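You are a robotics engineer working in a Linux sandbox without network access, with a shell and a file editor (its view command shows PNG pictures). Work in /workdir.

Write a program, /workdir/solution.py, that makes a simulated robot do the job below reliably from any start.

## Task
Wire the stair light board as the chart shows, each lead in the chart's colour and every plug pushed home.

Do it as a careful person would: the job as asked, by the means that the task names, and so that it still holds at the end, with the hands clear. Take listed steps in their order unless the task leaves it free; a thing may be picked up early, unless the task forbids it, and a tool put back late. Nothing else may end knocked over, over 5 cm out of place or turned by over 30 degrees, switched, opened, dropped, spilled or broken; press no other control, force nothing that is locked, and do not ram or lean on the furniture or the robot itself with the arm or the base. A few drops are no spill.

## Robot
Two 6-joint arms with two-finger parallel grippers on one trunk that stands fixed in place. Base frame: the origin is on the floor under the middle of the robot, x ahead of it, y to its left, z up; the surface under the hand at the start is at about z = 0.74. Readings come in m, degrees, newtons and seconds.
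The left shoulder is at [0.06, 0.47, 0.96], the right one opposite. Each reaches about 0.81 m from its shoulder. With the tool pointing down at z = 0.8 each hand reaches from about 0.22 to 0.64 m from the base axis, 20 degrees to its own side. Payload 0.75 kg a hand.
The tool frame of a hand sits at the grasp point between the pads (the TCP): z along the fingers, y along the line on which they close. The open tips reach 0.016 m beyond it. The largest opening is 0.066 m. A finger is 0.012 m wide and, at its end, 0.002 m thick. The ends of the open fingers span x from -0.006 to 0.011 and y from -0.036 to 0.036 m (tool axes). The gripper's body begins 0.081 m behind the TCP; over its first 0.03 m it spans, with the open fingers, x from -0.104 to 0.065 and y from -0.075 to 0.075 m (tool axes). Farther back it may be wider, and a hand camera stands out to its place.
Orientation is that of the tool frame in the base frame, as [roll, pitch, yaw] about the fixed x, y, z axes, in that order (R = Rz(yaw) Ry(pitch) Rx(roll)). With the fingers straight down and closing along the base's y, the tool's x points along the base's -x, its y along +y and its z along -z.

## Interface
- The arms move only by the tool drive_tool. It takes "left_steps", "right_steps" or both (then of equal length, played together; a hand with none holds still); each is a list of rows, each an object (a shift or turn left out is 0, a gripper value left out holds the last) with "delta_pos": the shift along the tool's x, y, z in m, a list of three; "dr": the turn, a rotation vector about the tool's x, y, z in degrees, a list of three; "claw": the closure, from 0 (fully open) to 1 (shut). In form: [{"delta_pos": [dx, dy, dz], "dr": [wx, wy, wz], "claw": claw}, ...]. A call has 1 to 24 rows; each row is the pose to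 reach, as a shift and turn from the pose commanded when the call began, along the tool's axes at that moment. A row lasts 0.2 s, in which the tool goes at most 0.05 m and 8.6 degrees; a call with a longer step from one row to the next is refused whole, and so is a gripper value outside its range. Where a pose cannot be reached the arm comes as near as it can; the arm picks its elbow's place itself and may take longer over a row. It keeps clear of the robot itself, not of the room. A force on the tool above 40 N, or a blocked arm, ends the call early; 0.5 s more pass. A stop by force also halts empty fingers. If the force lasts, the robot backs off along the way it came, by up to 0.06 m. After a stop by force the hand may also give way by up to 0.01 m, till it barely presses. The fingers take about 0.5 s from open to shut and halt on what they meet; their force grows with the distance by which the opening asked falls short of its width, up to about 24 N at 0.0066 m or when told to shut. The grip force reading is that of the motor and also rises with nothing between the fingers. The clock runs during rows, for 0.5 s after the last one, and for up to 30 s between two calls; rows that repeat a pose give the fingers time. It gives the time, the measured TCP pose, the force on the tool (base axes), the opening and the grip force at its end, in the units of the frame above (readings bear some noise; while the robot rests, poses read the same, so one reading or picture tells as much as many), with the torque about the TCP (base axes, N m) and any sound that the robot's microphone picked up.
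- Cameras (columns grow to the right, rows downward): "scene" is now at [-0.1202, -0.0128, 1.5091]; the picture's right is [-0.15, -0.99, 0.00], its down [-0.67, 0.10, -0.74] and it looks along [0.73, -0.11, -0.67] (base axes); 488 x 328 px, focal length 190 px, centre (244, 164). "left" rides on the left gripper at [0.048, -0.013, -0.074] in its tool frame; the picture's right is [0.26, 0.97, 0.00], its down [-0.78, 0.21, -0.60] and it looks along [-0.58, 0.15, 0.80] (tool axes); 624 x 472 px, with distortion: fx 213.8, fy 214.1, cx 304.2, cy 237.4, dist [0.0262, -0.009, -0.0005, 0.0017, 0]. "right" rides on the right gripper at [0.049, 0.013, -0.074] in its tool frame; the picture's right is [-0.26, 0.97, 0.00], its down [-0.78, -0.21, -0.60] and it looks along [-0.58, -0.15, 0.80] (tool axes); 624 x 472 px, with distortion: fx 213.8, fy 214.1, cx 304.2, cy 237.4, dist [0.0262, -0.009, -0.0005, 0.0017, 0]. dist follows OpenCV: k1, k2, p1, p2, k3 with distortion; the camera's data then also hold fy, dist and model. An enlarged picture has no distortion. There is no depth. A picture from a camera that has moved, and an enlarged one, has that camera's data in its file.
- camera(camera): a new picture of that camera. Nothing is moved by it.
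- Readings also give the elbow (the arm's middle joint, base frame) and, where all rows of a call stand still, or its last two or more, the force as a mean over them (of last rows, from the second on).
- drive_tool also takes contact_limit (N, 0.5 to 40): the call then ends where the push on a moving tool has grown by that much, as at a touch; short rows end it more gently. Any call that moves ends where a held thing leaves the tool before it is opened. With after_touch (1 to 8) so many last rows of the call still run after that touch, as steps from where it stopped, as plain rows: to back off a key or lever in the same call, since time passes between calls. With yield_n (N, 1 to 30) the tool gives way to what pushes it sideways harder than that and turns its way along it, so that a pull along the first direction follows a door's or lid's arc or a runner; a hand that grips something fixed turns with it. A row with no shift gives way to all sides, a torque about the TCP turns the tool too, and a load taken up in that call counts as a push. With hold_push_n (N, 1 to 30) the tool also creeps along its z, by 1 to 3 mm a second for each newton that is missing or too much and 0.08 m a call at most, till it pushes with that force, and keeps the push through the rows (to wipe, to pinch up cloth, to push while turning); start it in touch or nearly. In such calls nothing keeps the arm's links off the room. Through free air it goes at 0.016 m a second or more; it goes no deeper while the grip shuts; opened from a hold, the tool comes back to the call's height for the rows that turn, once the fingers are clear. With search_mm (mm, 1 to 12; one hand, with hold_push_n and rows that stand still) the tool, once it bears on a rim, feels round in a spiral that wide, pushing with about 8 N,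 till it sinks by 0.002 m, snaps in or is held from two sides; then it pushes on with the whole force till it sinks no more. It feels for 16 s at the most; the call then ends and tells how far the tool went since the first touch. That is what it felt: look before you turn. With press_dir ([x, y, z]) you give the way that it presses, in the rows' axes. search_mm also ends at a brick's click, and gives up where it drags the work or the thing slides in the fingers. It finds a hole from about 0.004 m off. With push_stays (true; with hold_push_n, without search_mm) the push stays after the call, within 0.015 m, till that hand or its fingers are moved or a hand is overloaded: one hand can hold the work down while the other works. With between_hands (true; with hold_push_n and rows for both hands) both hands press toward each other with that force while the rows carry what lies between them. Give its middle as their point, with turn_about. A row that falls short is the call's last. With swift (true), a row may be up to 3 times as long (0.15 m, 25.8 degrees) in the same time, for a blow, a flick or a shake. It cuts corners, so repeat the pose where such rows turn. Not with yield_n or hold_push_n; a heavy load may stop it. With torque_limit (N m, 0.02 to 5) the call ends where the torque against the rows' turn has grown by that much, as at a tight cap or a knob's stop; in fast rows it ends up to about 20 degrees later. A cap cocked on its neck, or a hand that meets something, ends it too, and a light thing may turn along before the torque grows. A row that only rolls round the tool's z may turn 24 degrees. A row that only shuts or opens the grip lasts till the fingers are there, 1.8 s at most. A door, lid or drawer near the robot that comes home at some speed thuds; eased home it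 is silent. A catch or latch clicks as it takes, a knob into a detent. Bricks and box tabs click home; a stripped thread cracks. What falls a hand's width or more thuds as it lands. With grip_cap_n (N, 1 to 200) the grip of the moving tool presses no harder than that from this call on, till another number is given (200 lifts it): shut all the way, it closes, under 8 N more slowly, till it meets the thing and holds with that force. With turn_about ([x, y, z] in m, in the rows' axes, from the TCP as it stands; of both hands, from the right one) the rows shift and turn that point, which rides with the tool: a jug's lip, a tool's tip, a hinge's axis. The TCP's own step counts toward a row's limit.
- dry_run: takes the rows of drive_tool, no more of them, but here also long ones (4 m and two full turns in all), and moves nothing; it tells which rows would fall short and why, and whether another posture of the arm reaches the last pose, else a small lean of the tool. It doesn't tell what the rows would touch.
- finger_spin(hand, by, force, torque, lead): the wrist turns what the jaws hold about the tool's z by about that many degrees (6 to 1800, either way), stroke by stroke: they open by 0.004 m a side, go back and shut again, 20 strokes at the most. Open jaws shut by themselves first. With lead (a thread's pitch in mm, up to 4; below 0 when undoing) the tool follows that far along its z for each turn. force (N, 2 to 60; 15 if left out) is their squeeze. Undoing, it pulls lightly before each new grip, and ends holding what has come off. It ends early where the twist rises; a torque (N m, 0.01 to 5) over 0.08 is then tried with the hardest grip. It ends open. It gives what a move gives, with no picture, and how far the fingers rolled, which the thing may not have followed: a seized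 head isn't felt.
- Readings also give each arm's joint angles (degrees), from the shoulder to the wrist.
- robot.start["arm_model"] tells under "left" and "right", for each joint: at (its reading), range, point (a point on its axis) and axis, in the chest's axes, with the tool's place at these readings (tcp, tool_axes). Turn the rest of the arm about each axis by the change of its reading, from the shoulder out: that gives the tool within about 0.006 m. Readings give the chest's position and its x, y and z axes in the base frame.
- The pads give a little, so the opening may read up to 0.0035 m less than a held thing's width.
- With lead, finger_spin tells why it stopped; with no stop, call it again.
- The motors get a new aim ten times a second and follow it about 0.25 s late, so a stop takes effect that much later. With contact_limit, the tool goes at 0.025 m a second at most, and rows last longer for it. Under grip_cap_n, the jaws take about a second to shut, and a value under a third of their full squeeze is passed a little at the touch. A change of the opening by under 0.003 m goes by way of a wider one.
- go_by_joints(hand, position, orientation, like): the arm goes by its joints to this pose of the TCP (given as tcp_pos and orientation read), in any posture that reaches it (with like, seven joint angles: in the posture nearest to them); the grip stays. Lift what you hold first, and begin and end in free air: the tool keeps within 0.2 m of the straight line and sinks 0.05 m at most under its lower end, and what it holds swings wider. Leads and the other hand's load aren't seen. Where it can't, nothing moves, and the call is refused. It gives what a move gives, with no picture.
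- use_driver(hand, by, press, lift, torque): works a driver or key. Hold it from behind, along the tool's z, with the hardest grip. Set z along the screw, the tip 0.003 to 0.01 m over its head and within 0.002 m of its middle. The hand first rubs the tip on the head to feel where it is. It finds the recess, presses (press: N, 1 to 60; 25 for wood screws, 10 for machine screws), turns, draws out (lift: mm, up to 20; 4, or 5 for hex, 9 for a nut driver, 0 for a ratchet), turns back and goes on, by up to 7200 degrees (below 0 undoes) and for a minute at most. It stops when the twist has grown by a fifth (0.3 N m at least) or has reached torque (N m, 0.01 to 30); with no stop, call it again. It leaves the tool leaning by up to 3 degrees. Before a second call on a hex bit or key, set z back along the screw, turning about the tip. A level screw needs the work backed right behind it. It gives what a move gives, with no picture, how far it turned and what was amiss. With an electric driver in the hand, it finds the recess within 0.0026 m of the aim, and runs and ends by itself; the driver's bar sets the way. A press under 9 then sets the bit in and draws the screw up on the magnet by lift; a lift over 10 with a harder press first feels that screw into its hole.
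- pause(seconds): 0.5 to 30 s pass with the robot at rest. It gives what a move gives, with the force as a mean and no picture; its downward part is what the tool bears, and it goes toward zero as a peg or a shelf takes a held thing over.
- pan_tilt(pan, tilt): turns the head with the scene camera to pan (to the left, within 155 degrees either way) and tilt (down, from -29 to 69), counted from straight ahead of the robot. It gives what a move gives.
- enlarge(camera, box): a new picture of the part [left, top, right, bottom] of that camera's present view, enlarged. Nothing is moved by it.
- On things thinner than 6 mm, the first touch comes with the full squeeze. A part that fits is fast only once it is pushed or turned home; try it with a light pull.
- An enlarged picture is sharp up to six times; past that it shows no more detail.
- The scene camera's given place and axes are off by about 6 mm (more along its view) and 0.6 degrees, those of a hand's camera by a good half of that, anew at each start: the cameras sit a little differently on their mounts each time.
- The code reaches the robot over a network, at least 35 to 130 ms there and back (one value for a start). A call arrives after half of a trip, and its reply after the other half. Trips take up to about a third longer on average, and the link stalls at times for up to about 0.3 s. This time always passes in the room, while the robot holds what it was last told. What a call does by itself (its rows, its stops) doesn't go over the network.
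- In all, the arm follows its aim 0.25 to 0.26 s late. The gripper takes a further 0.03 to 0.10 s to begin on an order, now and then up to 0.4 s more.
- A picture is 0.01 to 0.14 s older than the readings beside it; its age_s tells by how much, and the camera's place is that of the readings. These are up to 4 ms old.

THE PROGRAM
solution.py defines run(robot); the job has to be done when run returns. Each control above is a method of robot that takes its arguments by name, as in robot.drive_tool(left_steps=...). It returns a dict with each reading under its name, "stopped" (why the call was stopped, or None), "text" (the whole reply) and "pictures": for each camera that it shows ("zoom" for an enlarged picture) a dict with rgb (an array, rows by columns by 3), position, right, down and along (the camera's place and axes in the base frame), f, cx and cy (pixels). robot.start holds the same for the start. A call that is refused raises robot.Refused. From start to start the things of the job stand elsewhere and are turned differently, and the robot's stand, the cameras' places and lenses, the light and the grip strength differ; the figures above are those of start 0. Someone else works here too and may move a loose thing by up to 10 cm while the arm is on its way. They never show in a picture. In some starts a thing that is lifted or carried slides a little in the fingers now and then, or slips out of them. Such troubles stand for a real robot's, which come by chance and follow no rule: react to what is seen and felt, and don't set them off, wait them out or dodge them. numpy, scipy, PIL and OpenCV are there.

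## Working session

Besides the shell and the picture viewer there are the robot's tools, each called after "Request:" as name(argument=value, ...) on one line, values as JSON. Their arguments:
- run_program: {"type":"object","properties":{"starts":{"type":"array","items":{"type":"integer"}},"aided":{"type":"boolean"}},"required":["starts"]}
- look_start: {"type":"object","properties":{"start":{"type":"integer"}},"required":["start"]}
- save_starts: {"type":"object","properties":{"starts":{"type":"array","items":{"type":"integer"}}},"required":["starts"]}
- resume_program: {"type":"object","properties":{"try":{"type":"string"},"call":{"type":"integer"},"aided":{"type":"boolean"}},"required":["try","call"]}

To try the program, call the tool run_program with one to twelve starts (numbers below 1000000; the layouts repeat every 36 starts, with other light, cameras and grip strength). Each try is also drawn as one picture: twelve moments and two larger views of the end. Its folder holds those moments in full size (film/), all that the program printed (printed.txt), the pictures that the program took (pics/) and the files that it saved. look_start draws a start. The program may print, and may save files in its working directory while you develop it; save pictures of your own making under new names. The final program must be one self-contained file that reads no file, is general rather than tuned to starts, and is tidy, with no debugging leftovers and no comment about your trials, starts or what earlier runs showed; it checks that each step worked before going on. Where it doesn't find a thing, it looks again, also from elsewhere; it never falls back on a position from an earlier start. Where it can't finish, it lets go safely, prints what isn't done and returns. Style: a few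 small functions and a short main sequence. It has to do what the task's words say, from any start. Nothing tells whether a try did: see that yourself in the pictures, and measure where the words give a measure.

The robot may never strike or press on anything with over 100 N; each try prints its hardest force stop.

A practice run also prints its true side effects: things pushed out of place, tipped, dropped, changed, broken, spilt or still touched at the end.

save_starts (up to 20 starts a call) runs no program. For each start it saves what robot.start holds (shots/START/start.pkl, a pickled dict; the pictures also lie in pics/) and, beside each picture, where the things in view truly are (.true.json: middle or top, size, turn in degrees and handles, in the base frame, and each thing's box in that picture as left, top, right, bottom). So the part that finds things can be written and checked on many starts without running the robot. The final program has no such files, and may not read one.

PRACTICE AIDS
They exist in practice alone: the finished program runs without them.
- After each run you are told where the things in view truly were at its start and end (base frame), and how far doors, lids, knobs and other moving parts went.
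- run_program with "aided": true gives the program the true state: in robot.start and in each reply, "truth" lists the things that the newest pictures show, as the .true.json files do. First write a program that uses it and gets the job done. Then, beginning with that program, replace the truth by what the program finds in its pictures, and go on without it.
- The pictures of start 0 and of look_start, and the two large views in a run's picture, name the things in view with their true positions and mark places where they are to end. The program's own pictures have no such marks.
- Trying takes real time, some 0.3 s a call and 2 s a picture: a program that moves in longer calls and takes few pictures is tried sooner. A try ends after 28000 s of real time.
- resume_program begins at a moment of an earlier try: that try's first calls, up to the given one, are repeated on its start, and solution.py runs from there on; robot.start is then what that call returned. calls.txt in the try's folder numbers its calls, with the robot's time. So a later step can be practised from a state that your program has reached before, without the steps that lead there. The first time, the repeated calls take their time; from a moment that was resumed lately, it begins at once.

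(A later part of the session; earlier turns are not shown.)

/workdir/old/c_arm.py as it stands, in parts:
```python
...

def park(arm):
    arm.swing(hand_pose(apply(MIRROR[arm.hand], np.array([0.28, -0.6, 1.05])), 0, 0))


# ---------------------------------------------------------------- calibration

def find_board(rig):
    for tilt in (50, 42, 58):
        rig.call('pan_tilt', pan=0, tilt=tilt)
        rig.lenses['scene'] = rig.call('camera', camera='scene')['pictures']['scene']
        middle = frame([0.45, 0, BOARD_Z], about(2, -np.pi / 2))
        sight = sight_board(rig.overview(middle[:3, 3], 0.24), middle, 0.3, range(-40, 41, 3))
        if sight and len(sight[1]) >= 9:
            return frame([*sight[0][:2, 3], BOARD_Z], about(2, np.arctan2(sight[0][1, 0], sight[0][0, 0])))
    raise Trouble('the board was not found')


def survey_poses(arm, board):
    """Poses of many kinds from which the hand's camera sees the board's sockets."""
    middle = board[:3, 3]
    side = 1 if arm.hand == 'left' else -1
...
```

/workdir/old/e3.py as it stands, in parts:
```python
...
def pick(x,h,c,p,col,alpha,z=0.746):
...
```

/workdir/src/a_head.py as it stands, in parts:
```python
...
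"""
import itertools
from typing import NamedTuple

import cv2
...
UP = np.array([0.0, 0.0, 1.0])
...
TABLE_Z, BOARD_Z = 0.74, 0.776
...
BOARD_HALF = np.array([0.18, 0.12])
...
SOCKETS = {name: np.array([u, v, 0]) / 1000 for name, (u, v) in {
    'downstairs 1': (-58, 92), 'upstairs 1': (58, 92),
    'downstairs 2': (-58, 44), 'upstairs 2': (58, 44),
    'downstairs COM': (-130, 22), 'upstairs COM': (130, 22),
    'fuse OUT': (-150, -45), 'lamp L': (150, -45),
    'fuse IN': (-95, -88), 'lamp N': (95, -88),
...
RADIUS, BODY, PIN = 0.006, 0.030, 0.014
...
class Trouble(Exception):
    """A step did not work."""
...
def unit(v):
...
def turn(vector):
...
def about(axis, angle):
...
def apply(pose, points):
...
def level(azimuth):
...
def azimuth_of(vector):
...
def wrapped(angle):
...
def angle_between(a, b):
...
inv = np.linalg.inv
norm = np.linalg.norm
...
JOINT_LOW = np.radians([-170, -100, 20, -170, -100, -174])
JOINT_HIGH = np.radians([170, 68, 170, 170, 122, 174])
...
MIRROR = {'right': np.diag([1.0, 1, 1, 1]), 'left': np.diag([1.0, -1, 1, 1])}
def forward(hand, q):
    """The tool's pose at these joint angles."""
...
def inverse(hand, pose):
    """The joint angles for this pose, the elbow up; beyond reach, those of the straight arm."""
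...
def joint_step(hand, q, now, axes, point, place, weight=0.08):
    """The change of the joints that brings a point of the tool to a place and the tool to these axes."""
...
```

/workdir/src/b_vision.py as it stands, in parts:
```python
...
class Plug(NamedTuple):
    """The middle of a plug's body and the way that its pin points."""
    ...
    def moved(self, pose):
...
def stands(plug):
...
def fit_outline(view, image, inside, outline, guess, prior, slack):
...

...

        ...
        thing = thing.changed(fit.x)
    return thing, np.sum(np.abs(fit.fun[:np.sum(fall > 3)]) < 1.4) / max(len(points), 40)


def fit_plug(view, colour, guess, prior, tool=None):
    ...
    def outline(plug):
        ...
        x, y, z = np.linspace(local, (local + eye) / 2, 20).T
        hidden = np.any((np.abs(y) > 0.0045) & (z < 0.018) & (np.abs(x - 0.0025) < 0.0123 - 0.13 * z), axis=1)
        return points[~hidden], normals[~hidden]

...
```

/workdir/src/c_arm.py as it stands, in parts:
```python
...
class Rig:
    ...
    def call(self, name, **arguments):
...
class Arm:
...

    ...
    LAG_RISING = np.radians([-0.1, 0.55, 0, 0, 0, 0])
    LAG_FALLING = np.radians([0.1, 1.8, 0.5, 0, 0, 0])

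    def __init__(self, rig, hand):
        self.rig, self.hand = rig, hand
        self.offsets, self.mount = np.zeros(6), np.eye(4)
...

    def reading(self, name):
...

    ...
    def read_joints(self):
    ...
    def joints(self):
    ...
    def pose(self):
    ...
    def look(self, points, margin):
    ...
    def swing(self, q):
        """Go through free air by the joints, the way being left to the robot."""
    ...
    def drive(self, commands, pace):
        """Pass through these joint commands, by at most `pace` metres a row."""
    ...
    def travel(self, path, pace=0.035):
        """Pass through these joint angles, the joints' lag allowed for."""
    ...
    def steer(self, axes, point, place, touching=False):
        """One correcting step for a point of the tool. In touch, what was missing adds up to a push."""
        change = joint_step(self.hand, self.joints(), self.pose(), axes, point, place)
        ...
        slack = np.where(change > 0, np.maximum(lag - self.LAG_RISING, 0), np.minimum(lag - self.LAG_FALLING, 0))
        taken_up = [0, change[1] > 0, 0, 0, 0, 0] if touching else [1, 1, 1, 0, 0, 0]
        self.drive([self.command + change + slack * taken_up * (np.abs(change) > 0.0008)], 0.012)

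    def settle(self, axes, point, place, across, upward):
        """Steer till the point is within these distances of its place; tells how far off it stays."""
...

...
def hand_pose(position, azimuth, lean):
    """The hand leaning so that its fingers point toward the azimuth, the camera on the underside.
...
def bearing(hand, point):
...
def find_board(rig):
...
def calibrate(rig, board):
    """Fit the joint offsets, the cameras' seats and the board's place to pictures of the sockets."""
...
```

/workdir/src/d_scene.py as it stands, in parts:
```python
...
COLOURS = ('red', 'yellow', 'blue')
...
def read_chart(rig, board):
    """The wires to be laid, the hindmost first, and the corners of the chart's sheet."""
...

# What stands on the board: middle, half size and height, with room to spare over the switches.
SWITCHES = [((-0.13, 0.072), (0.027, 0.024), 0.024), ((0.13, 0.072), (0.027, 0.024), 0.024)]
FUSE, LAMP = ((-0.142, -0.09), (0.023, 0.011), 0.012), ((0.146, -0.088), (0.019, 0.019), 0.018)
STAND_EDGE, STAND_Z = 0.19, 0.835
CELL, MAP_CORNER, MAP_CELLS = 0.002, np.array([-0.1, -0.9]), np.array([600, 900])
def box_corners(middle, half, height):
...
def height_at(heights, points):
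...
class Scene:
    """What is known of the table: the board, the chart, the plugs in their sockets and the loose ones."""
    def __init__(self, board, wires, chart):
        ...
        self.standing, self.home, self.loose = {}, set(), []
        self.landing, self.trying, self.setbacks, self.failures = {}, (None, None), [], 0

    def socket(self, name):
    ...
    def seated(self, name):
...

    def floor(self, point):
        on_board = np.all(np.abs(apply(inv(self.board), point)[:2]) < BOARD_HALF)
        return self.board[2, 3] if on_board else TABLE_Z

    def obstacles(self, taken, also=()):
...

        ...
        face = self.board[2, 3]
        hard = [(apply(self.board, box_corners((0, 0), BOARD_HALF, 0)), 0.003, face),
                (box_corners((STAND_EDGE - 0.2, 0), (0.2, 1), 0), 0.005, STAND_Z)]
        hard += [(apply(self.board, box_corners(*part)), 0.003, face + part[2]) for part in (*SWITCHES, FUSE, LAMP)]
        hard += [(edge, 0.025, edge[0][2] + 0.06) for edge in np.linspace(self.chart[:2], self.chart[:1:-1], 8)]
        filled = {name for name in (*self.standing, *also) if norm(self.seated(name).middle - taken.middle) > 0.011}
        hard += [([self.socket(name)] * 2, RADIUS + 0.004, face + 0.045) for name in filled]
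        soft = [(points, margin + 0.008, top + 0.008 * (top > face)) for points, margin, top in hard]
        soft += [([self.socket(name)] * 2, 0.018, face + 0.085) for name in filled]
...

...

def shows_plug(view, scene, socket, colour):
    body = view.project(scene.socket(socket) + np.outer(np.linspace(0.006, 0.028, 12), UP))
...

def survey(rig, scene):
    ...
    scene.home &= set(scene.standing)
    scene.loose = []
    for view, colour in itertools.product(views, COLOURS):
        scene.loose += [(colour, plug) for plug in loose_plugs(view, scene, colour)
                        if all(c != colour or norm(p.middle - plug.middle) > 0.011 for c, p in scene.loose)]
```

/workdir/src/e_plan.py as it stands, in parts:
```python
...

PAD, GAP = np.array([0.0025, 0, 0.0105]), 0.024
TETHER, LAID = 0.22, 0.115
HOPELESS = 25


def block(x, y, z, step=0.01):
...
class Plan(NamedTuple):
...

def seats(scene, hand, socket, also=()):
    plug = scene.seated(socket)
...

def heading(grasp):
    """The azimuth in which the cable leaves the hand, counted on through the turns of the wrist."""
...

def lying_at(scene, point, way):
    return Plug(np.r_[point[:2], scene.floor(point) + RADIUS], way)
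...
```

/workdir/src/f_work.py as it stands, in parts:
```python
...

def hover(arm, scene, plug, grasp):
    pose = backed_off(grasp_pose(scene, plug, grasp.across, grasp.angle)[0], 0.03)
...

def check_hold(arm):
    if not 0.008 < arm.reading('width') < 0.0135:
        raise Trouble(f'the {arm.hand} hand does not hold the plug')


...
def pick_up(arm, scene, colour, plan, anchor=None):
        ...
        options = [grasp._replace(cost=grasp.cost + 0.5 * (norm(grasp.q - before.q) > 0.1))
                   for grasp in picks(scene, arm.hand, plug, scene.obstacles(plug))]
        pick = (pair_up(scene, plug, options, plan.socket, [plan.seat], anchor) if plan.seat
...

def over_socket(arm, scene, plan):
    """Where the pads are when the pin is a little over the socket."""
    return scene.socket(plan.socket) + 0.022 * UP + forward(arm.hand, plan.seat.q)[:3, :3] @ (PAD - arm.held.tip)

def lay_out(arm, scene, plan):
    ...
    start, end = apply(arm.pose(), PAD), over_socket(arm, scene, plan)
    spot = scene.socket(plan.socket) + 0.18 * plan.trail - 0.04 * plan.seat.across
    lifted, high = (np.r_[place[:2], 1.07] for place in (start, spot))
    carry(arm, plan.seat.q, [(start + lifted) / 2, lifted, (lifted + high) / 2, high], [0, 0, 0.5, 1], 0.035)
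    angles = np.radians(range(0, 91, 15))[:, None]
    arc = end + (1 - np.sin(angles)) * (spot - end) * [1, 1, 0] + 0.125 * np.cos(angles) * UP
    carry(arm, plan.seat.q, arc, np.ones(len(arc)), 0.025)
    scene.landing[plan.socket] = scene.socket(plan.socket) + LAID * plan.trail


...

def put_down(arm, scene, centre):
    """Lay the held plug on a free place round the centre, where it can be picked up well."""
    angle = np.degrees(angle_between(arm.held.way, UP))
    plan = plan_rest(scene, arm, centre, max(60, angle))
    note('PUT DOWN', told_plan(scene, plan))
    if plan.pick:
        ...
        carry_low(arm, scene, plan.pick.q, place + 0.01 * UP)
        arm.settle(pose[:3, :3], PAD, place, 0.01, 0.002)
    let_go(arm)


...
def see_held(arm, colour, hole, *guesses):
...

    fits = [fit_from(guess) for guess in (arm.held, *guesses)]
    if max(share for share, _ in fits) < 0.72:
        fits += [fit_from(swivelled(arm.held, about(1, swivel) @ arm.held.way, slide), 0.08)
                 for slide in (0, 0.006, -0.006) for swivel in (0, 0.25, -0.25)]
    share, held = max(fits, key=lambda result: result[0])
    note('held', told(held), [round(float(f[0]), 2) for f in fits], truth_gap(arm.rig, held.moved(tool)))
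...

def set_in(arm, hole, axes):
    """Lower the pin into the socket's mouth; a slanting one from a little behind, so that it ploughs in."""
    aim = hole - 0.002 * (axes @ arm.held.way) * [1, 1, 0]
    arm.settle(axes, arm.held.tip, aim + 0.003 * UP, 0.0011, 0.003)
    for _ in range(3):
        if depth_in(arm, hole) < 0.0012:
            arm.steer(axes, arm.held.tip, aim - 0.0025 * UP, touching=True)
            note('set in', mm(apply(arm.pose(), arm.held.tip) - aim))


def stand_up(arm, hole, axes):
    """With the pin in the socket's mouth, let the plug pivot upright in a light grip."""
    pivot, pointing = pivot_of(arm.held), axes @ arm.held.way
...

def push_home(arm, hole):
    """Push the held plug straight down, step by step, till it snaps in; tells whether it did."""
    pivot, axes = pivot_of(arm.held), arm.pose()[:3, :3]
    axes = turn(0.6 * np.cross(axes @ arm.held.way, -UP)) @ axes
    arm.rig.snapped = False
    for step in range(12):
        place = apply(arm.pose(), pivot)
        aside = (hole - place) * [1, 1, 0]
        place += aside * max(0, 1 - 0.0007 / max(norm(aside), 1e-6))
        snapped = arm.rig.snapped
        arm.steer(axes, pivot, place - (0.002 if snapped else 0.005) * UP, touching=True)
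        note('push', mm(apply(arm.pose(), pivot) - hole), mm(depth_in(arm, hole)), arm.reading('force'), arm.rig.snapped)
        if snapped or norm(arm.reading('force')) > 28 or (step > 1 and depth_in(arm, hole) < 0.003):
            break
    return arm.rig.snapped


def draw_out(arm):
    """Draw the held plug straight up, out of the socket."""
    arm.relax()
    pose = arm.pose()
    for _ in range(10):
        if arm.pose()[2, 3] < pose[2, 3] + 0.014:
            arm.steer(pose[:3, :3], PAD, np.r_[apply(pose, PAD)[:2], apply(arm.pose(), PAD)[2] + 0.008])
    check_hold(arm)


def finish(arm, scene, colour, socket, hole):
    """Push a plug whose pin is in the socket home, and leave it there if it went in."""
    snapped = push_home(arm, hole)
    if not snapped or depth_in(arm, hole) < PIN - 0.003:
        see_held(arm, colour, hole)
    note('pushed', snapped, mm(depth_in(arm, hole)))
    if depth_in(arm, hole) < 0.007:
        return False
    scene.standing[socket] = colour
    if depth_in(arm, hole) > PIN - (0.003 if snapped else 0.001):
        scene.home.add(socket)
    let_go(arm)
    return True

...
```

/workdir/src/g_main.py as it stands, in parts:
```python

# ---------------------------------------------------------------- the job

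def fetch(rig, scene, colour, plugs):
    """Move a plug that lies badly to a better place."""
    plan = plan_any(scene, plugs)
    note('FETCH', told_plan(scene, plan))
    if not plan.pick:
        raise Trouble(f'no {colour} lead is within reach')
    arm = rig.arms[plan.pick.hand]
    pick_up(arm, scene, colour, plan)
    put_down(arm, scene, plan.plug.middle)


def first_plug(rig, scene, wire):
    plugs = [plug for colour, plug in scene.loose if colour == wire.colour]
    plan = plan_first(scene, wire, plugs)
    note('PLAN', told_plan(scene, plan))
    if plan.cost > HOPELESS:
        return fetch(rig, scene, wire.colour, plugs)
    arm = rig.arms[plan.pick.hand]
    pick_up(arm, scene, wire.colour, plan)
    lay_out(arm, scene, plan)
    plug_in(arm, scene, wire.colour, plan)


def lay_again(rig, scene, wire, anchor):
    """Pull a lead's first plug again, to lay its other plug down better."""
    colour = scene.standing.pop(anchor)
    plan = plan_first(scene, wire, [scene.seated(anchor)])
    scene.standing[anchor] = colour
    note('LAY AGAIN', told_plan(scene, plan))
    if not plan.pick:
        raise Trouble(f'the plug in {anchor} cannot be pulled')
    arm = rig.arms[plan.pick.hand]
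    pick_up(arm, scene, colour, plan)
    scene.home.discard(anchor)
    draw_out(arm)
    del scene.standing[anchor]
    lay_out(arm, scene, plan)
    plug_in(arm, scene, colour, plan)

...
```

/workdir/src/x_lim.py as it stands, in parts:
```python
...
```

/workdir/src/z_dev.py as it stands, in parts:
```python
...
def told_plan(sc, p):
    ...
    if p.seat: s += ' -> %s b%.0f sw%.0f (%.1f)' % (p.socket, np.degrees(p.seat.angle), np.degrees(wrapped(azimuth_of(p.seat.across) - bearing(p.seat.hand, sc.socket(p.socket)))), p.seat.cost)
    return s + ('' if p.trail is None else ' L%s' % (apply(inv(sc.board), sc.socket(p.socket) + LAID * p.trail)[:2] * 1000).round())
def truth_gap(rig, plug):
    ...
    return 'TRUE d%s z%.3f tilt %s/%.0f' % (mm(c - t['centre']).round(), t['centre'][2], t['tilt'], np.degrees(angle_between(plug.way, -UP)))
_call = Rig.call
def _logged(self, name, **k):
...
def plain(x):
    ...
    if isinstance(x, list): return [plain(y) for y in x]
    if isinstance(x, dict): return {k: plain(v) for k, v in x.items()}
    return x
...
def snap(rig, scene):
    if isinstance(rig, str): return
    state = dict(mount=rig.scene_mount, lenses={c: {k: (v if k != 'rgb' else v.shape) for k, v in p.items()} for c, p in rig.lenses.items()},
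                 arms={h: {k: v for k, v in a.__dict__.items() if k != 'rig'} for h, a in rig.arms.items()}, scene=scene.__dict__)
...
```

```bash
cd /workdir; cat > e1.py <<'E'
from sub import sub
# kinematics: shared slopes
sub('a_head.py','''import itertools
from typing''','''import itertools
from contextlib import suppress
from typing''')
# vision
sub('b_vision.py','max(len(points), 40)','max(len(points), 30)')
sub('b_vision.py','''(np.abs(y) > 0.0045) & (z < 0.018) & (np.abs(x - 0.0025) < 0.0123 - 0.13 * z)''','''(np.abs(y) > 0.0056) & (z < 0.017) & (np.abs(x - 0.0025) < 0.0113 - 0.13 * z)''')
# arm
sub('c_arm.py','''    LAG_FALLING = np.radians([0.1, 1.8, 0.5, 0, 0, 0])
''','''    LAG_FALLING = np.radians([0.1, 1.8, 0.5, 0, 0, 0])
    # How far a joint gives for each newton metre.
    GIVE = np.radians([0.2, 0.27, 0.21, 0.1, 0.1, 0.1])
''')
sub('c_arm.py','''        """One correcting step for a point of the tool. In touch, what was missing adds up to a push."""''','''        """One correcting step for a point of the tool; in touch, the arm is left to rise by itself."""''')
sub('c_arm.py','''        taken_up = [0, change[1] > 0, 0, 0, 0, 0] if touching else [1, 1, 1, 0, 0, 0]
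''','''        taken_up = [1, change[1] > 0 or not touching, 1, 0, 0, 0]
''')
sub('c_arm.py','''    def settle(self''','''    def bear(self, axes, point, place, force):
        """Step toward a place and bear straight down with this force there, or pull straight up."""
        q = self.joints()
        change = joint_step(self.hand, q, self.pose(), axes, point, place)
        heights = np.array([apply(forward(self.hand, q + 1e-5 * step), point)[2] for step in np.eye(6)])
        levers = (heights - apply(forward(self.hand, q), point)[2]) / 1e-5
        lag = np.where(change > 0, self.LAG_RISING, self.LAG_FALLING) + force * levers * self.GIVE
        self.drive([self.read_joints() + change - lag], 0.025)

    def settle(self''')
# scene
sub('d_scene.py','''# What stands on the board: middle, half size and height, with room to spare over the switches.
SWITCHES = [((-0.13, 0.072), (0.027, 0.024), 0.024), ((0.13, 0.072), (0.027, 0.024), 0.024)]
FUSE, LAMP = ((-0.142, -0.09), (0.023, 0.011), 0.012), ((0.146, -0.088), (0.019, 0.019), 0.018)
''','''# What stands on the board: middle, half size and height, with room to spare over the rockers.
SWITCHES = [((x, 0.071), (0.026, 0.023), 0.006) for x in (-0.13, 0.13)]
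ROCKERS = [((x, 0.071), (0.009, 0.015), 0.018) for x in (-0.13, 0.13)]
FUSE, LAMP = ((-0.142, -0.09), (0.023, 0.011), 0.012), ((0.146, -0.088), (0.019, 0.019), 0.018)
''')
sub('d_scene.py','''        self.landing, self.trying, self.setbacks, self.failures = {}, (None, None), [], 0
''','''        self.strangers, self.trying, self.setbacks = [], (None, None), []
''')
sub('d_scene.py','''        on_board = np.all(np.abs(apply(inv(self.board), point)[:2]) < BOARD_HALF)
        return self.board[2, 3] if on_board else TABLE_Z
''','''        """The height of what a plug would lie on at this point."""
        local = apply(inv(self.board), point)[:2]
        return max((self.board[2, 3] + height for middle, half, height in (((0, 0), BOARD_HALF, 0), *SWITCHES)
                    if np.all(np.abs(local - middle) < half)), default=TABLE_Z)
''')
sub('d_scene.py','''        hard = [(apply(self.board, box_corners((0, 0), BOARD_HALF, 0)), 0.003, face),''','''        hard = [(apply(self.board, box_corners((0, 0), BOARD_HALF, 0)), 0.001, face),''')
sub('d_scene.py','''        hard += [(apply(self.board, box_corners(*part)), 0.003, face + part[2]) for part in (*SWITCHES, FUSE, LAMP)]
''','''        hard += [(apply(self.board, box_corners(*part)), 0.001, face + part[2])
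                 for part in (*SWITCHES, *ROCKERS, FUSE, LAMP)]
''')
sub('d_scene.py','''RADIUS + 0.004, face + 0.045)''','''RADIUS + 0.002, face + 0.045)''')
sub('d_scene.py','''        soft = [(points, margin + 0.008, top''','''        soft = [(points, margin + 0.01, top''')
sub('d_scene.py','''    scene.loose = []
    for view, colour in itertools.product(views, COLOURS):
        scene.loose += [(colour, plug) for plug in loose_plugs(view, scene, colour)
                        if all(c != colour or norm(p.middle - plug.middle) > 0.011 for c, p in scene.loose)]
''','''    scene.loose = []
    for view in views:
        add_loose(view, scene)
''')
sub('d_scene.py','''def shows_plug(''','''def add_loose(view, scene):
    for colour in COLOURS:
        scene.loose += [(colour, plug) for plug in loose_plugs(view, scene, colour)
                        if all(norm(known.middle - plug.middle) > 0.011 for known in scene.lying(colour))]


def shows_plug(''')
sub('d_scene.py','''    def floor(self''','''    def lying(self, colour):
        return [plug for its_colour, plug in self.loose if its_colour == colour]

    def floor(self''')
# planning
sub('e_plan.py','np.array([0.0025, 0, 0.0105]), 0.024','np.array([0.0025, 0, 0.0105]), 0.02')
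sub('e_plan.py','TETHER, LAID = 0.22, 0.115','TETHER, LANDINGS = 0.22, (0.08, 0.115, 0.15)')
s=open('src/e_plan.py').read()
s=s[:s.index('def lying_at(')]+'''def openings(scene, sockets, also=()):
    """For each hand and each of the sockets, the grasps with which it could push a plug in there."""
    return [(hand, socket, upright_grasps(scene, hand, scene.seated(socket), scene.obstacles(scene.seated(socket), also)))
            for hand in HANDS for socket in sockets]


def plan_into(scene, plug, openings, obstacles, anchor=None):
    """How a plug best goes through one of the openings."""
    options = {hand: picks(scene, hand, plug, obstacles) for hand in {hand for hand, _, seats in openings if seats}}
    return best(pair_up(scene, plug, options[hand], socket, seats, anchor) for hand, socket, seats in openings if seats)


def lying_at(scene, point, way):
    return Plug(np.r_[point[:2], scene.floor(point) + RADIUS], way)


def roughness(plug, obstacles):
    """The cost of what stands or falls away round a place where a plug is to lie."""
    axes = np.array([plug.way, np.cross(UP, plug.way), UP])
    around = plug.middle + block((-0.03, 0.03), (-0.02, 0.02), (0, 0), 0.005) @ axes
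    steps = np.abs(height_at(obstacles[0], around) - (plug.middle[2] - RADIUS))
    return (np.mean(np.minimum(steps / 0.001, 15)) + 2 * (plug.middle[2] < BOARD_Z)
            + HOPELESS * (plug.middle[0] < STAND_EDGE + 0.07))


def trails(scene, socket, other):
    """The cost of each way in which a lead may trail from its first socket, wherever about there its plug lands."""
    onward, ways = openings(scene, [other], [socket]), [level(np.radians(angle)) for angle in range(0, 360, 20)]
    others = scene.obstacles(scene.seated(socket))[1]
    costs = np.zeros((len(ways), len(LANDINGS)))
    for (i, way), (j, distance) in itertools.product(enumerate(ways), enumerate(LANDINGS)):
        plug = lying_at(scene, scene.socket(socket) + distance * way, way)
        obstacles = scene.obstacles(plug, [socket])
        crossed = height_at(others, scene.socket(socket) + np.outer(np.linspace(0.02, distance + 0.05, 40), way))
        costs[i, j] = roughness(plug, obstacles) + 200 * np.mean(np.maximum(crossed - BOARD_Z - 0.015, 0))
        if costs[i, j] < HOPELESS:
            costs[i, j] += plan_into(scene, plug, onward, obstacles, socket).cost
    costs = np.minimum(costs, HOPELESS) @ [0.25, 0.45, 0.3]
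    return list(zip((costs + (np.roll(costs, 1) + np.roll(costs, -1)) / 2) / 4, ways))


def plan_first(scene, wire, plugs):
    """How one of these plugs best goes into one of the wire's sockets, the other plug being laid down handy."""
    options = {socket: trails(scene, socket, other) for socket, other in itertools.permutations(wire.ends)}
    side = sum(SOCKETS[end][0] for end in wire.ends)

    def trail_for(socket, seat):
        return min(((cost + (angle_between(way, seat.across) / 2) ** 6, way) for cost, way in options[socket]),
                   key=lambda option: option[0])

    choices = [(hand, socket, [seat._replace(cost=seat.cost + trail_for(socket, seat)[0]
                                             + 3 * (MIRROR[hand][1, 1] * side < -0.01)) for seat in seats])
               for hand, socket, seats in openings(scene, wire.ends)]
    plan = best(plan_into(scene, plug, choices, scene.obstacles(plug)) for plug in plugs)
    return plan._replace(trail=trail_for(plan.socket, plan.seat)[1]) if plan.seat else plan


def plan_any(scene, plugs):
    """The easiest way to get hold of one of these plugs."""
    return best(Plan(grasp.cost, plug, grasp) for plug in plugs for hand in HANDS
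                for grasp in picks(scene, hand, plug, scene.obstacles(plug), ANY_ANGLE))


def plan_rest(scene, arm, wire):
    """Where the held plug is best laid down, its cable toward its other end, to be taken up again for the wire."""
    anchor = scene.anchor(wire)
    centre = scene.socket(anchor) if anchor else apply(arm.pose(), PAD)
    onward = openings(scene, [end for end in wire.ends if end != anchor])
    held = angle_between(arm.held.way, UP)
    angles = [angle for angle in ANY_ANGLE if -6 < angle - np.degrees(held) < 45]
    plans = []
    for distance, way in itertools.product(LANDINGS, map(level, np.radians(range(0, 360, 20)))):
        plug = lying_at(scene, centre + distance * way, way)
        obstacles = scene.obstacles(plug)
        options = picks(scene, arm.hand, plug, obstacles, angles)
        if options:
            cost = roughness(plug, obstacles) + min(plan_into(scene, plug, onward, obstacles, anchor).cost, HOPELESS)
            plans += [Plan(cost + grasp.cost + 4 * (grasp.angle - held) ** 2 + norm(grasp.q - arm.joints()), plug, grasp)
                      for grasp in options]
    return best(plans)
'''
a=s.index('def seats(scene'); b=s.index('def heading(')
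s=s[:a]+s[b:]
s=s.replace('HOPELESS = 25\n','HOPELESS = 25\nANY_ANGLE = range(50, 141, 10)\n')
open('src/e_plan.py','w').write(s)
sub('d_scene.py','''    def lying(self''','''    def anchor(self, wire):
        """The end of a wire that is already plugged in, if there is one."""
        return next((end for end in wire.ends if end in self.home), None)

    def lying(self''')
E
python3 e1.py; cat sub.py build.py
```

```text
def sub(f,a,b):
    f='/workdir/src/'+f; s=open(f).read(); assert s.count(a)==1,(f,a,s.count(a)); open(f,'w').write(s.replace(a,b))
import sys,glob,base64,zlib,re
parts=[open(f).read() for f in sorted(glob.glob('src/[a-h]_*.py'))]
args=sys.argv[1:]
if args and args[0]=='final':
    src='\n'.join(parts); src=re.sub(r'(?m)^ *(note|snap)\(.*\n','',src); src=re.sub(r'\n{4,}','\n\n\n',src)
else:
    src='\n'.join(parts)+open('src/z_dev.py').read()
    for a in args:
        if a.endswith('.pkl'): src+='\nSNAP=%r\n'%base64.b64encode(zlib.compress(open(a,'rb').read())).decode()
        else: src+=open(a).read()
compile(src,'solution.py','exec'); open('solution.py','w').write(src)
```

```bash
cd /workdir; cat > e2.py <<'E'
from sub import sub
F='f_work.py'
sub(F,'''def hover(arm''','''def park(arm):
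    if norm(arm.joints() - PARKED) > 0.2:
        arm.travel([raised(arm.hand, arm.joints(), 1.0), PARKED], 0.048)


def search(rig, scene, centres):
    """Look for loose plugs from above these places, with the hands' cameras."""
    obstacles = scene.obstacles(Plug(np.zeros(3), UP))
    for arm, centre in itertools.product(rig.arms.values(), centres):
        toward = bearing(arm.hand, centre)
        pose = hand_pose(np.r_[centre[:2], 1.02] - 0.06 * level(toward), toward, 0.3)
        q = joints_for(arm.hand, np.clip(inverse(arm.hand, pose), JOINT_LOW + 0.1, JOINT_HIGH - 0.1), pose)
        reached = forward(arm.hand, q)
        if norm(reached[:3, 3] - pose[:3, 3]) < 0.02 and crowding(arm.hand, reached, obstacles) < 1:
            go_to(arm, inverse(arm.hand, backed_off(reached, 0.01)), obstacles)
            add_loose(arm.look(centre, 0.2), scene)
            park(arm)


def hover(arm''')
sub(F,'''                   for grasp in picks(scene, arm.hand, plug, scene.obstacles(plug))]''','''                   for grasp in picks(scene, arm.hand, plug, scene.obstacles(plug), ANY_ANGLE)]''')
sub(F,'''- 0.04 * plan.seat.across''','''- 0.055 * plan.seat.across''')
sub(F,'''    angles = np.radians(range(0, 91, 15))[:, None]
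''','''    note('hang', hang(arm, scene, plan))
    angles = np.radians(range(0, 91, 15))[:, None]
''')
sub(F,'''    scene.landing[plan.socket] = scene.socket(plan.socket) + LAID * plan.trail
''','')
sub(F,'''def put_down(arm, scene, centre):
    """Lay the held plug on a free place round the centre, where it can be picked up well."""
    angle = np.degrees(angle_between(arm.held.way, UP))
    plan = plan_rest(scene, arm, centre, max(60, angle))
''','''def put_down(arm, scene, wire):
    """Lower the held plug onto a free place where it can be picked up well."""
    plan = plan_rest(scene, arm, wire)
''')
sub(F,'''        arm.settle(pose[:3, :3], PAD, place, 0.01, 0.002)
    let_go(arm)
''','''        arm.settle(pose[:3, :3], PAD, place, 0.01, 0.002)
''')
sub(F,'''    check_hold(arm)


def over_socket''','''

def over_socket''')
sub(F,'''    note('hang',''','''    check_hold(arm)
    note('hang',''')
sub(F,'''    fits = [fit_from(guess) for guess in (arm.held, *guesses)]
    if max(share for share, _ in fits) < 0.72:
        fits += [fit_from(swivelled(arm.held, about(1, swivel) @ arm.held.way, slide), 0.08)
                 for slide in (0, 0.006, -0.006) for swivel in (0, 0.25, -0.25)]
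''','''    fits = [fit_from(swivelled(guess, guess.way, slide), 5 * abs(slide))
            for guess in (arm.held, *guesses) for slide in (0, 0.004, -0.004)]
    if max(share for share, _ in fits) < 0.68:
        fits += [fit_from(swivelled(arm.held, about(1, swivel) @ arm.held.way, slide), 0.08)
                 for slide in (0, 0.007, -0.007) for swivel in (0, 0.2, -0.2, 0.45, -0.45)]
''')
s=open('src/'+F).read()
a=s.index('def set_in('); b=s.index('def stand_up(')
s=s[:a]+'''def set_in(arm, hole, axes):
    """Lower the pin onto the socket's rim and slide it on the way it slants, so that it drops into the mouth."""
    ahead = unit((axes @ arm.held.way - 0.15 * axes[:, 2]) * [1, 1, 0])
    arm.settle(axes, arm.held.tip, hole - 0.0012 * ahead + 0.003 * UP, 0.0011, 0.003)
    note('over', mm(apply(arm.pose(), arm.held.tip) - hole), ahead.round(1))
    for along in (-0.0012, 0, 0.0015):
        if depth_in(arm, hole) < 0.0025:
            arm.steer(axes, arm.held.tip, hole + along * ahead - 0.003 * UP, touching=True)
            note('set in', mm(apply(arm.pose(), arm.held.tip) - hole), truth_gap(arm.rig, arm.held.moved(arm.pose())))


'''+s[b:]
a=s.index('def push_home(')
s=s[:a]+'''def push_home(arm, hole):
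    """Push the held plug straight down, harder and harder, till it snaps in; tells whether it did."""
    pivot, axes = pivot_of(arm.held), arm.pose()[:3, :3]
    axes = turn(0.6 * np.cross(axes @ arm.held.way, -UP)) @ axes
    arm.rig.snapped = False
    for force in (1, 4, 8, 11, 14, 17, 20, 23):
        place = apply(arm.pose(), pivot)
        aside = (hole - place) * [1, 1, 0]
        place += aside * max(0, 1 - 0.0005 / max(norm(aside), 1e-6))
        arm.bear(axes, pivot, place - 0.0035 * UP, force)
        note('push', force, mm(apply(arm.pose(), pivot) - hole), mm(depth_in(arm, hole)), arm.reading('force'), truth_gap(arm.rig, arm.held.moved(arm.pose())))
        if arm.rig.snapped:
            arm.bear(axes, pivot, apply(arm.pose(), pivot) - 0.001 * UP, max(force, 10))
        if arm.rig.snapped or (force > 1 and depth_in(arm, hole) < 0.003):
            break
    return arm.rig.snapped


def draw_out(arm, forces=(0, 4, 10, 14)):
    """Draw the held plug straight up out of the socket, pulling with these forces in turn."""
    pose = arm.pose()
    for force in forces:
        with suppress(Trouble):
            arm.bear(pose[:3, :3], PAD, np.r_[apply(pose, PAD)[:2], apply(arm.pose(), PAD)[2] + 0.006], -force)
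        note('pull', force, mm(arm.pose()[:3, 3] - pose[:3, 3]), arm.reading('force'))
        if arm.pose()[2, 3] > pose[2, 3] + 0.012:
            return
    raise Trouble('the plug does not come out')


def finish(arm, scene, colour, socket, hole):
    """Push a plug whose pin is in the socket home; tells whether it is far enough in to be left there."""
    scene.standing[socket] = colour
    snapped = push_home(arm, hole)
    if not snapped or depth_in(arm, hole) < PIN - 0.003:
        see_held(arm, colour, hole)
    note('pushed', snapped, mm(depth_in(arm, hole)))
    if depth_in(arm, hole) > PIN - (0.003 if snapped else 0.001):
        scene.home.add(socket)
    elif depth_in(arm, hole) < 0.007:
        del scene.standing[socket]
    return socket in scene.standing


def plug_in(arm, scene, colour, plan):
    hole, axes = scene.socket(plan.socket), forward(arm.hand, plan.seat.q)[:3, :3]
    scene.trying = (arm.hand, plan.seat.q)
    for _ in range(4):
        hole = line_up(arm, colour, hole, axes)
        set_in(arm, hole, axes)
        if angle_between(axes @ arm.held.way, -UP) > 0.14:
            stand_up(arm, hole, axes)
            way = unit((apply(inv(arm.pose()), hole - 0.004 * UP) - pivot_of(arm.held)) * [1, 0, 1])
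            slanting, arm.held = arm.held, swivelled(arm.held, way, -0.002)
            see_held(arm, colour, hole, slanting)
        plug = arm.held.moved(arm.pose())
        note('stood', mm(plug.tip - hole), np.degrees(angle_between(plug.way, -UP)).round())
        if angle_between(plug.way, -UP) < 0.25 and norm((plug.tip - hole)[:2]) < 0.004:
            if finish(arm, scene, colour, plan.socket, hole):
                return let_go(arm)
        draw_out(arm)
    raise Trouble(f'the {colour} plug did not go into {plan.socket}')
'''
open('src/'+F,'w').write(s)
open('src/g_main.py','w').write('''
# ---------------------------------------------------------------- the job

def fetch(rig, scene, wire, plan):
    """Move a plug that lies badly to a better place."""
    note('FETCH', told_plan(scene, plan))
    arm = rig.arms[plan.pick.hand]
    pick_up(arm, scene, wire.colour, plan)
    put_down(arm, scene, wire)
    let_go(arm)


def first_plug(rig, scene, wire):
    if not scene.lying(wire.colour):
        search(rig, scene, [np.array([0.48, scene.board[1, 3] + y, TABLE_Z]) for y in (0.35, 0, -0.35)])
    plugs = scene.strangers[wire] = scene.lying(wire.colour)
    plan = plan_first(scene, wire, plugs)
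    note('PLAN', told_plan(scene, plan))
    if plan.cost > HOPELESS:
        plan = plan_any(scene, plugs)
        if not plan.pick:
            raise Trouble(f'no {wire.colour} lead is within reach')
        return fetch(rig, scene, wire, plan)
    arm = rig.arms[plan.pick.hand]
    pick_up(arm, scene, wire.colour, plan)
    lay_out(arm, scene, plan)
    plug_in(arm, scene, wire.colour, plan)


def lay_again(rig, scene, wire, anchor):
    """Pull a lead's first plug again, to lay its other plug down better."""
    plan = plan_first(scene, wire, [scene.seated(anchor)])
    note('LAY AGAIN', told_plan(scene, plan))
    if not plan.pick:
        raise Trouble(f'the plug in {anchor} cannot be pulled')
    arm = rig.arms[plan.pick.hand]
    pick_up(arm, scene, wire.colour, plan)
    scene.home.remove(anchor)
    draw_out(arm, (0, 12, 22, 27, 30))
    del scene.standing[anchor]
    lay_out(arm, scene, plan)
    plug_in(arm, scene, wire.colour, plan)


def free_end(scene, wire, anchor):
    """The loose plug of the lead that is plugged in here: it is near, it lies anew and it has no twin."""
    plugs = scene.lying(wire.colour)
    near = [plug for plug in plugs if norm(plug.middle - scene.socket(anchor)) < TETHER
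            and all(norm(plug.middle - other.middle) > 0.008 for other in scene.strangers[wire])]
    return min(near, default=None, key=lambda plug: norm(plug.middle - scene.socket(anchor))
               + 0.1 * sum(norm(plug.middle - other.middle) < 0.06 for other in plugs))


def second_plug(rig, scene, wire, anchor):
    if not free_end(scene, wire, anchor):
        search(rig, scene, [scene.socket(anchor)])
    plug = free_end(scene, wire, anchor)
    note('LANDED', plug and (mm(plug.moved(inv(scene.board)).middle), mm(norm(plug.middle - scene.socket(anchor))), np.degrees(azimuth_of(plug.moved(inv(scene.board)).way)).round()))
    way_out = plan_any(scene, [plug] if plug else [])
    if not way_out.pick or way_out.cost > 8 + way_out.cost * (len(scene.setbacks) < 3):
        return lay_again(rig, scene, wire, anchor)
    plan = plan_into(scene, plug, openings(scene, set(wire.ends) - {anchor}), scene.obstacles(plug), anchor)
    note('PLAN', told_plan(scene, plan))
    if plan.cost > HOPELESS:
        return fetch(rig, scene, wire, way_out)
    arm = rig.arms[plan.pick.hand]
    pick_up(arm, scene, wire.colour, plan, anchor)
    carry_low(arm, scene, plan.seat.q, over_socket(arm, scene, plan))
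    plug_in(arm, scene, wire.colour, plan)


def press(rig, scene, wire, socket):
    """Take hold of a plug that stands in its socket and push it home."""
    plan = plan_any(scene, [scene.seated(socket)])
    note('PRESS', told_plan(scene, plan))
    if not plan.pick:
        raise Trouble(f'the plug in {socket} cannot be reached')
    arm = rig.arms[plan.pick.hand]
    pick_up(arm, scene, wire.colour, plan)
    if not finish(arm, scene, wire.colour, socket, scene.socket(socket)):
        raise Trouble(f'the plug in {socket} did not go home')
    let_go(arm)


def next_step(rig, scene, wire):
    half_in = [end for end in wire.ends if end in scene.standing and end not in scene.home]
    if half_in:
        press(rig, scene, wire, half_in[0])
    elif scene.anchor(wire):
        second_plug(rig, scene, wire, scene.anchor(wire))
    else:
        first_plug(rig, scene, wire)


def withdraw(arm, scene, wire):
    """Get the hand empty and out of the way, whatever has happened."""
    if arm.held and arm.reading('width') > 0.002:
        with suppress(Trouble):
            draw_out(arm)
            put_down(arm, scene, wire)
    for _ in range(3):
        with suppress(Trouble):
            if arm.held:
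                let_go(arm)
            return park(arm)


def lay_wire(rig, scene, wire):
    """Work on one wire, looking the table over after each step, till both its plugs are home."""
    scene.setbacks = []
    for _ in range(10):
        if scene.home.issuperset(wire.ends):
            return
        snap(rig, scene)
        try:
            next_step(rig, scene, wire)
        except Trouble as trouble:
            print(f'{wire.colour} lead: {trouble}')
            note('TROUBLE', trouble)
            scene.setbacks.append(scene.trying)
        for arm in rig.arms.values():
            withdraw(arm, scene, wire)
        survey(rig, scene)


def set_up(rig):
    """Move the arms out of view, calibrate on the board, read the chart and find the leads."""
    for arm in rig.arms.values():
        arm.swing(PARKED)
    board = calibrate(rig, find_board(rig))
    scene = Scene(board, *read_chart(rig, board))
    survey(rig, scene)
    return scene


def run(robot):
    rig = Rig(robot)
    try:
        scene = set_up(rig)
    except Trouble as trouble:
        print(f'Nothing is wired: {trouble}.')
        return
    for wire in scene.wires * 2:
        lay_wire(rig, scene, wire)
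    missing = [socket for socket in SOCKETS if socket not in scene.home]
    print(f'Not done: no plug is home in {", ".join(missing)}.' if missing else 'All the leads are plugged home.')
''')
sub('g_main.py','''    if not way_out.pick or way_out.cost > 8 + way_out.cost * (len(scene.setbacks) < 3):
''','''    if not way_out.pick or len(scene.setbacks) % 5 == 4:
''')
sub('d_scene.py','self.strangers, self.trying, self.setbacks = [], (None, None), []','self.strangers, self.trying, self.setbacks = {}, (None, None), []')
sub('z_dev.py','LAID * p.trail','0.115 * p.trail')
sub('z_dev.py','''_call = Rig.call''','''def hang(arm, scene, plan):
    out = []
    for k in range(2):
        pad = apply(arm.pose(), PAD); B = np.array([plan.seat.across, np.cross(UP, plan.seat.across), UP])
        out.append([mm(B @ (t['centre'] - pad)).round() for t in arm.rig.readings.get('truth') or [] if 'plug' in t['name'] and t['centre'][2] > 0.83 and norm(t['centre'] - pad) > 0.04])
        if k == 0: arm.rig.call('pause', seconds=1.5)
    mate = sorted(scene.lying([c for c, p in scene.loose if norm(p.middle - plan.plug.middle) < 0.03][0]), key=lambda p: norm(p.middle - plan.plug.middle))[:2][-1] if not stands(plan.plug) else plan.plug
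    return out, 'mate side', mm(np.cross(plan.plug.way, mate.middle - plan.plug.middle)[2]), 'trail', np.degrees(wrapped(azimuth_of(plan.trail) - azimuth_of(plan.seat.across))).round()
_call = Rig.call''')
sub('z_dev.py','''    if isinstance(x, dict): return {k: plain(v) for k, v in x.items()}''','''    if isinstance(x, dict): return {(tuple(k) if isinstance(k, tuple) else k): plain(v) for k, v in x.items()}''')
sub('z_dev.py','''    if isinstance(rig, str): return
''','''    if SNAPS: dump()
    if sum('TROUBLE' in n for n in NOTES) >= MAXTROUBLE or len(LOG) > MAXCALLS: raise SystemError('dev limit')
''')
E
python3 e2.py; echo 'MAXTROUBLE, MAXCALLS = 7, 1000' > src/x_lim.py; python3 build.py src/x_lim.py
python3 - <<'E'
s=open('/workdir/t11.py').read()
s=s.replace('LAID','0.115').replace("p2=plan_second(sc,o,p.socket,lying_at(sc,sc.socket(p.socket)+0.115*p.trail,p.trail))","pl=lying_at(sc,sc.socket(p.socket)+0.115*p.trail,p.trail); p2=plan_into(sc,pl,openings(sc,[o]),sc.obstacles(pl),p.socket)")
open('/workdir/t11.py','w').write(s)
E
ls shots; python3 t11.py 0 8
```

```text
0
1
10
11
12
13
14
15
16
17
18
19
2
20
21
22
23
24
25
26
27
28
29
3
30
31
32
33
34
35
4
5
6
7
8
9
start 0 [ 0.501 -0.07 ] 10
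   5.1 r [ 0.57 -0.3 ] th90 g0 (0.3) -> upstairs 1 b55 sw15 (3.4) L[ 11. -13.] || 3.6 r [ 0.49 -0.08] th80 g8 (1.2) -> downstairs 1 b55 sw-15 (1.1)
   4.8 l [0.61 0.27] th100 g0 (0.8) -> downstairs 2 b55 sw0 (1.8) L[ 37. -20.] || 2.2 r [ 0.48 -0.11] th90 g0 (0.3) -> upstairs 2 b55 sw0 (0.4)
   4.0 l [0.54 0.2 ] th90 g0 (0.5) -> downstairs COM b55 sw0 (2.1) L[-35. -42.] || 3.2 r [ 0.46 -0.04] th100 g0 (0.4) -> fuse OUT b55 sw0 (0.5)
   2.6 r [ 0.44 -0.38] th60 g0 (0.7) -> upstairs COM b45 sw0 (1.7) L[ 27. -28.] || 2.2 r [ 0.47 -0.1 ] th80 g8 (0.8) -> lamp L b55 sw0 (0.7)
  NONE red []
   3.7 r [ 0.43 -0.46] th60 g0 (0.6) -> lamp N b45 sw0 (2.9) L[ -0. -24.] || 2.5 r [ 0.48 -0.07] th70 g0 (0.9) -> supply N b50 sw-15 (0.4)
37.8
start 8 [0.522 0.079] 10
   4.3 l [0.46 0.42] th60 g0 (0.7) -> downstairs 1 b50 sw-15 (3.5) L[-15. -15.] || 4.0 l [0.51 0.09] th90 g8 (0.7) -> upstairs 1 b55 sw15 (1.3)
   3.6 r [ 0.53 -0.19] th80 g0 (0.8) -> upstairs 2 b55 sw0 (2.1) L[-40. -17.] || 2.4 l [0.51 0.12] th90 g0 (0.6) -> downstairs 2 b55 sw0 (0.4)
   3.6 l [0.6  0.49] th90 g0 (0.3) -> downstairs COM b55 sw-15 (2.0) L[-28. -32.] || 1.9 l [0.49 0.11] th80 g8 (0.8) -> fuse OUT b55 sw0 (0.4)
   3.3 r [ 0.42 -0.28] th60 g0 (0.7) -> upstairs COM b45 sw0 (2.3) L[ 32. -39.] || 3.8 l [0.48 0.05] th100 g0 (0.5) -> lamp L b55 sw0 (1.0)
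   3.7 l [0.59 0.33] th90 g0 (0.4) -> fuse IN b55 sw0 (1.9) L[ 17. -64.] || 2.3 l [0.46 0.06] th80 g0 (0.2) -> supply L b55 sw15 (0.6)
  NONE blue []
33.5
```

```bash
cd /workdir; python3 - <<'E'
from sub import sub
sub('g_main.py','''    if not way_out.pick or len(scene.setbacks) % 5 == 4:
''','''    if not way_out.pick or len(scene.setbacks) > 3:
        scene.setbacks = []
''')
E
python3 build.py src/x_lim.py; python3 -m pyflakes solution.py 2>&1 | head
```

```text
python3.13: No module named pyflakes
```

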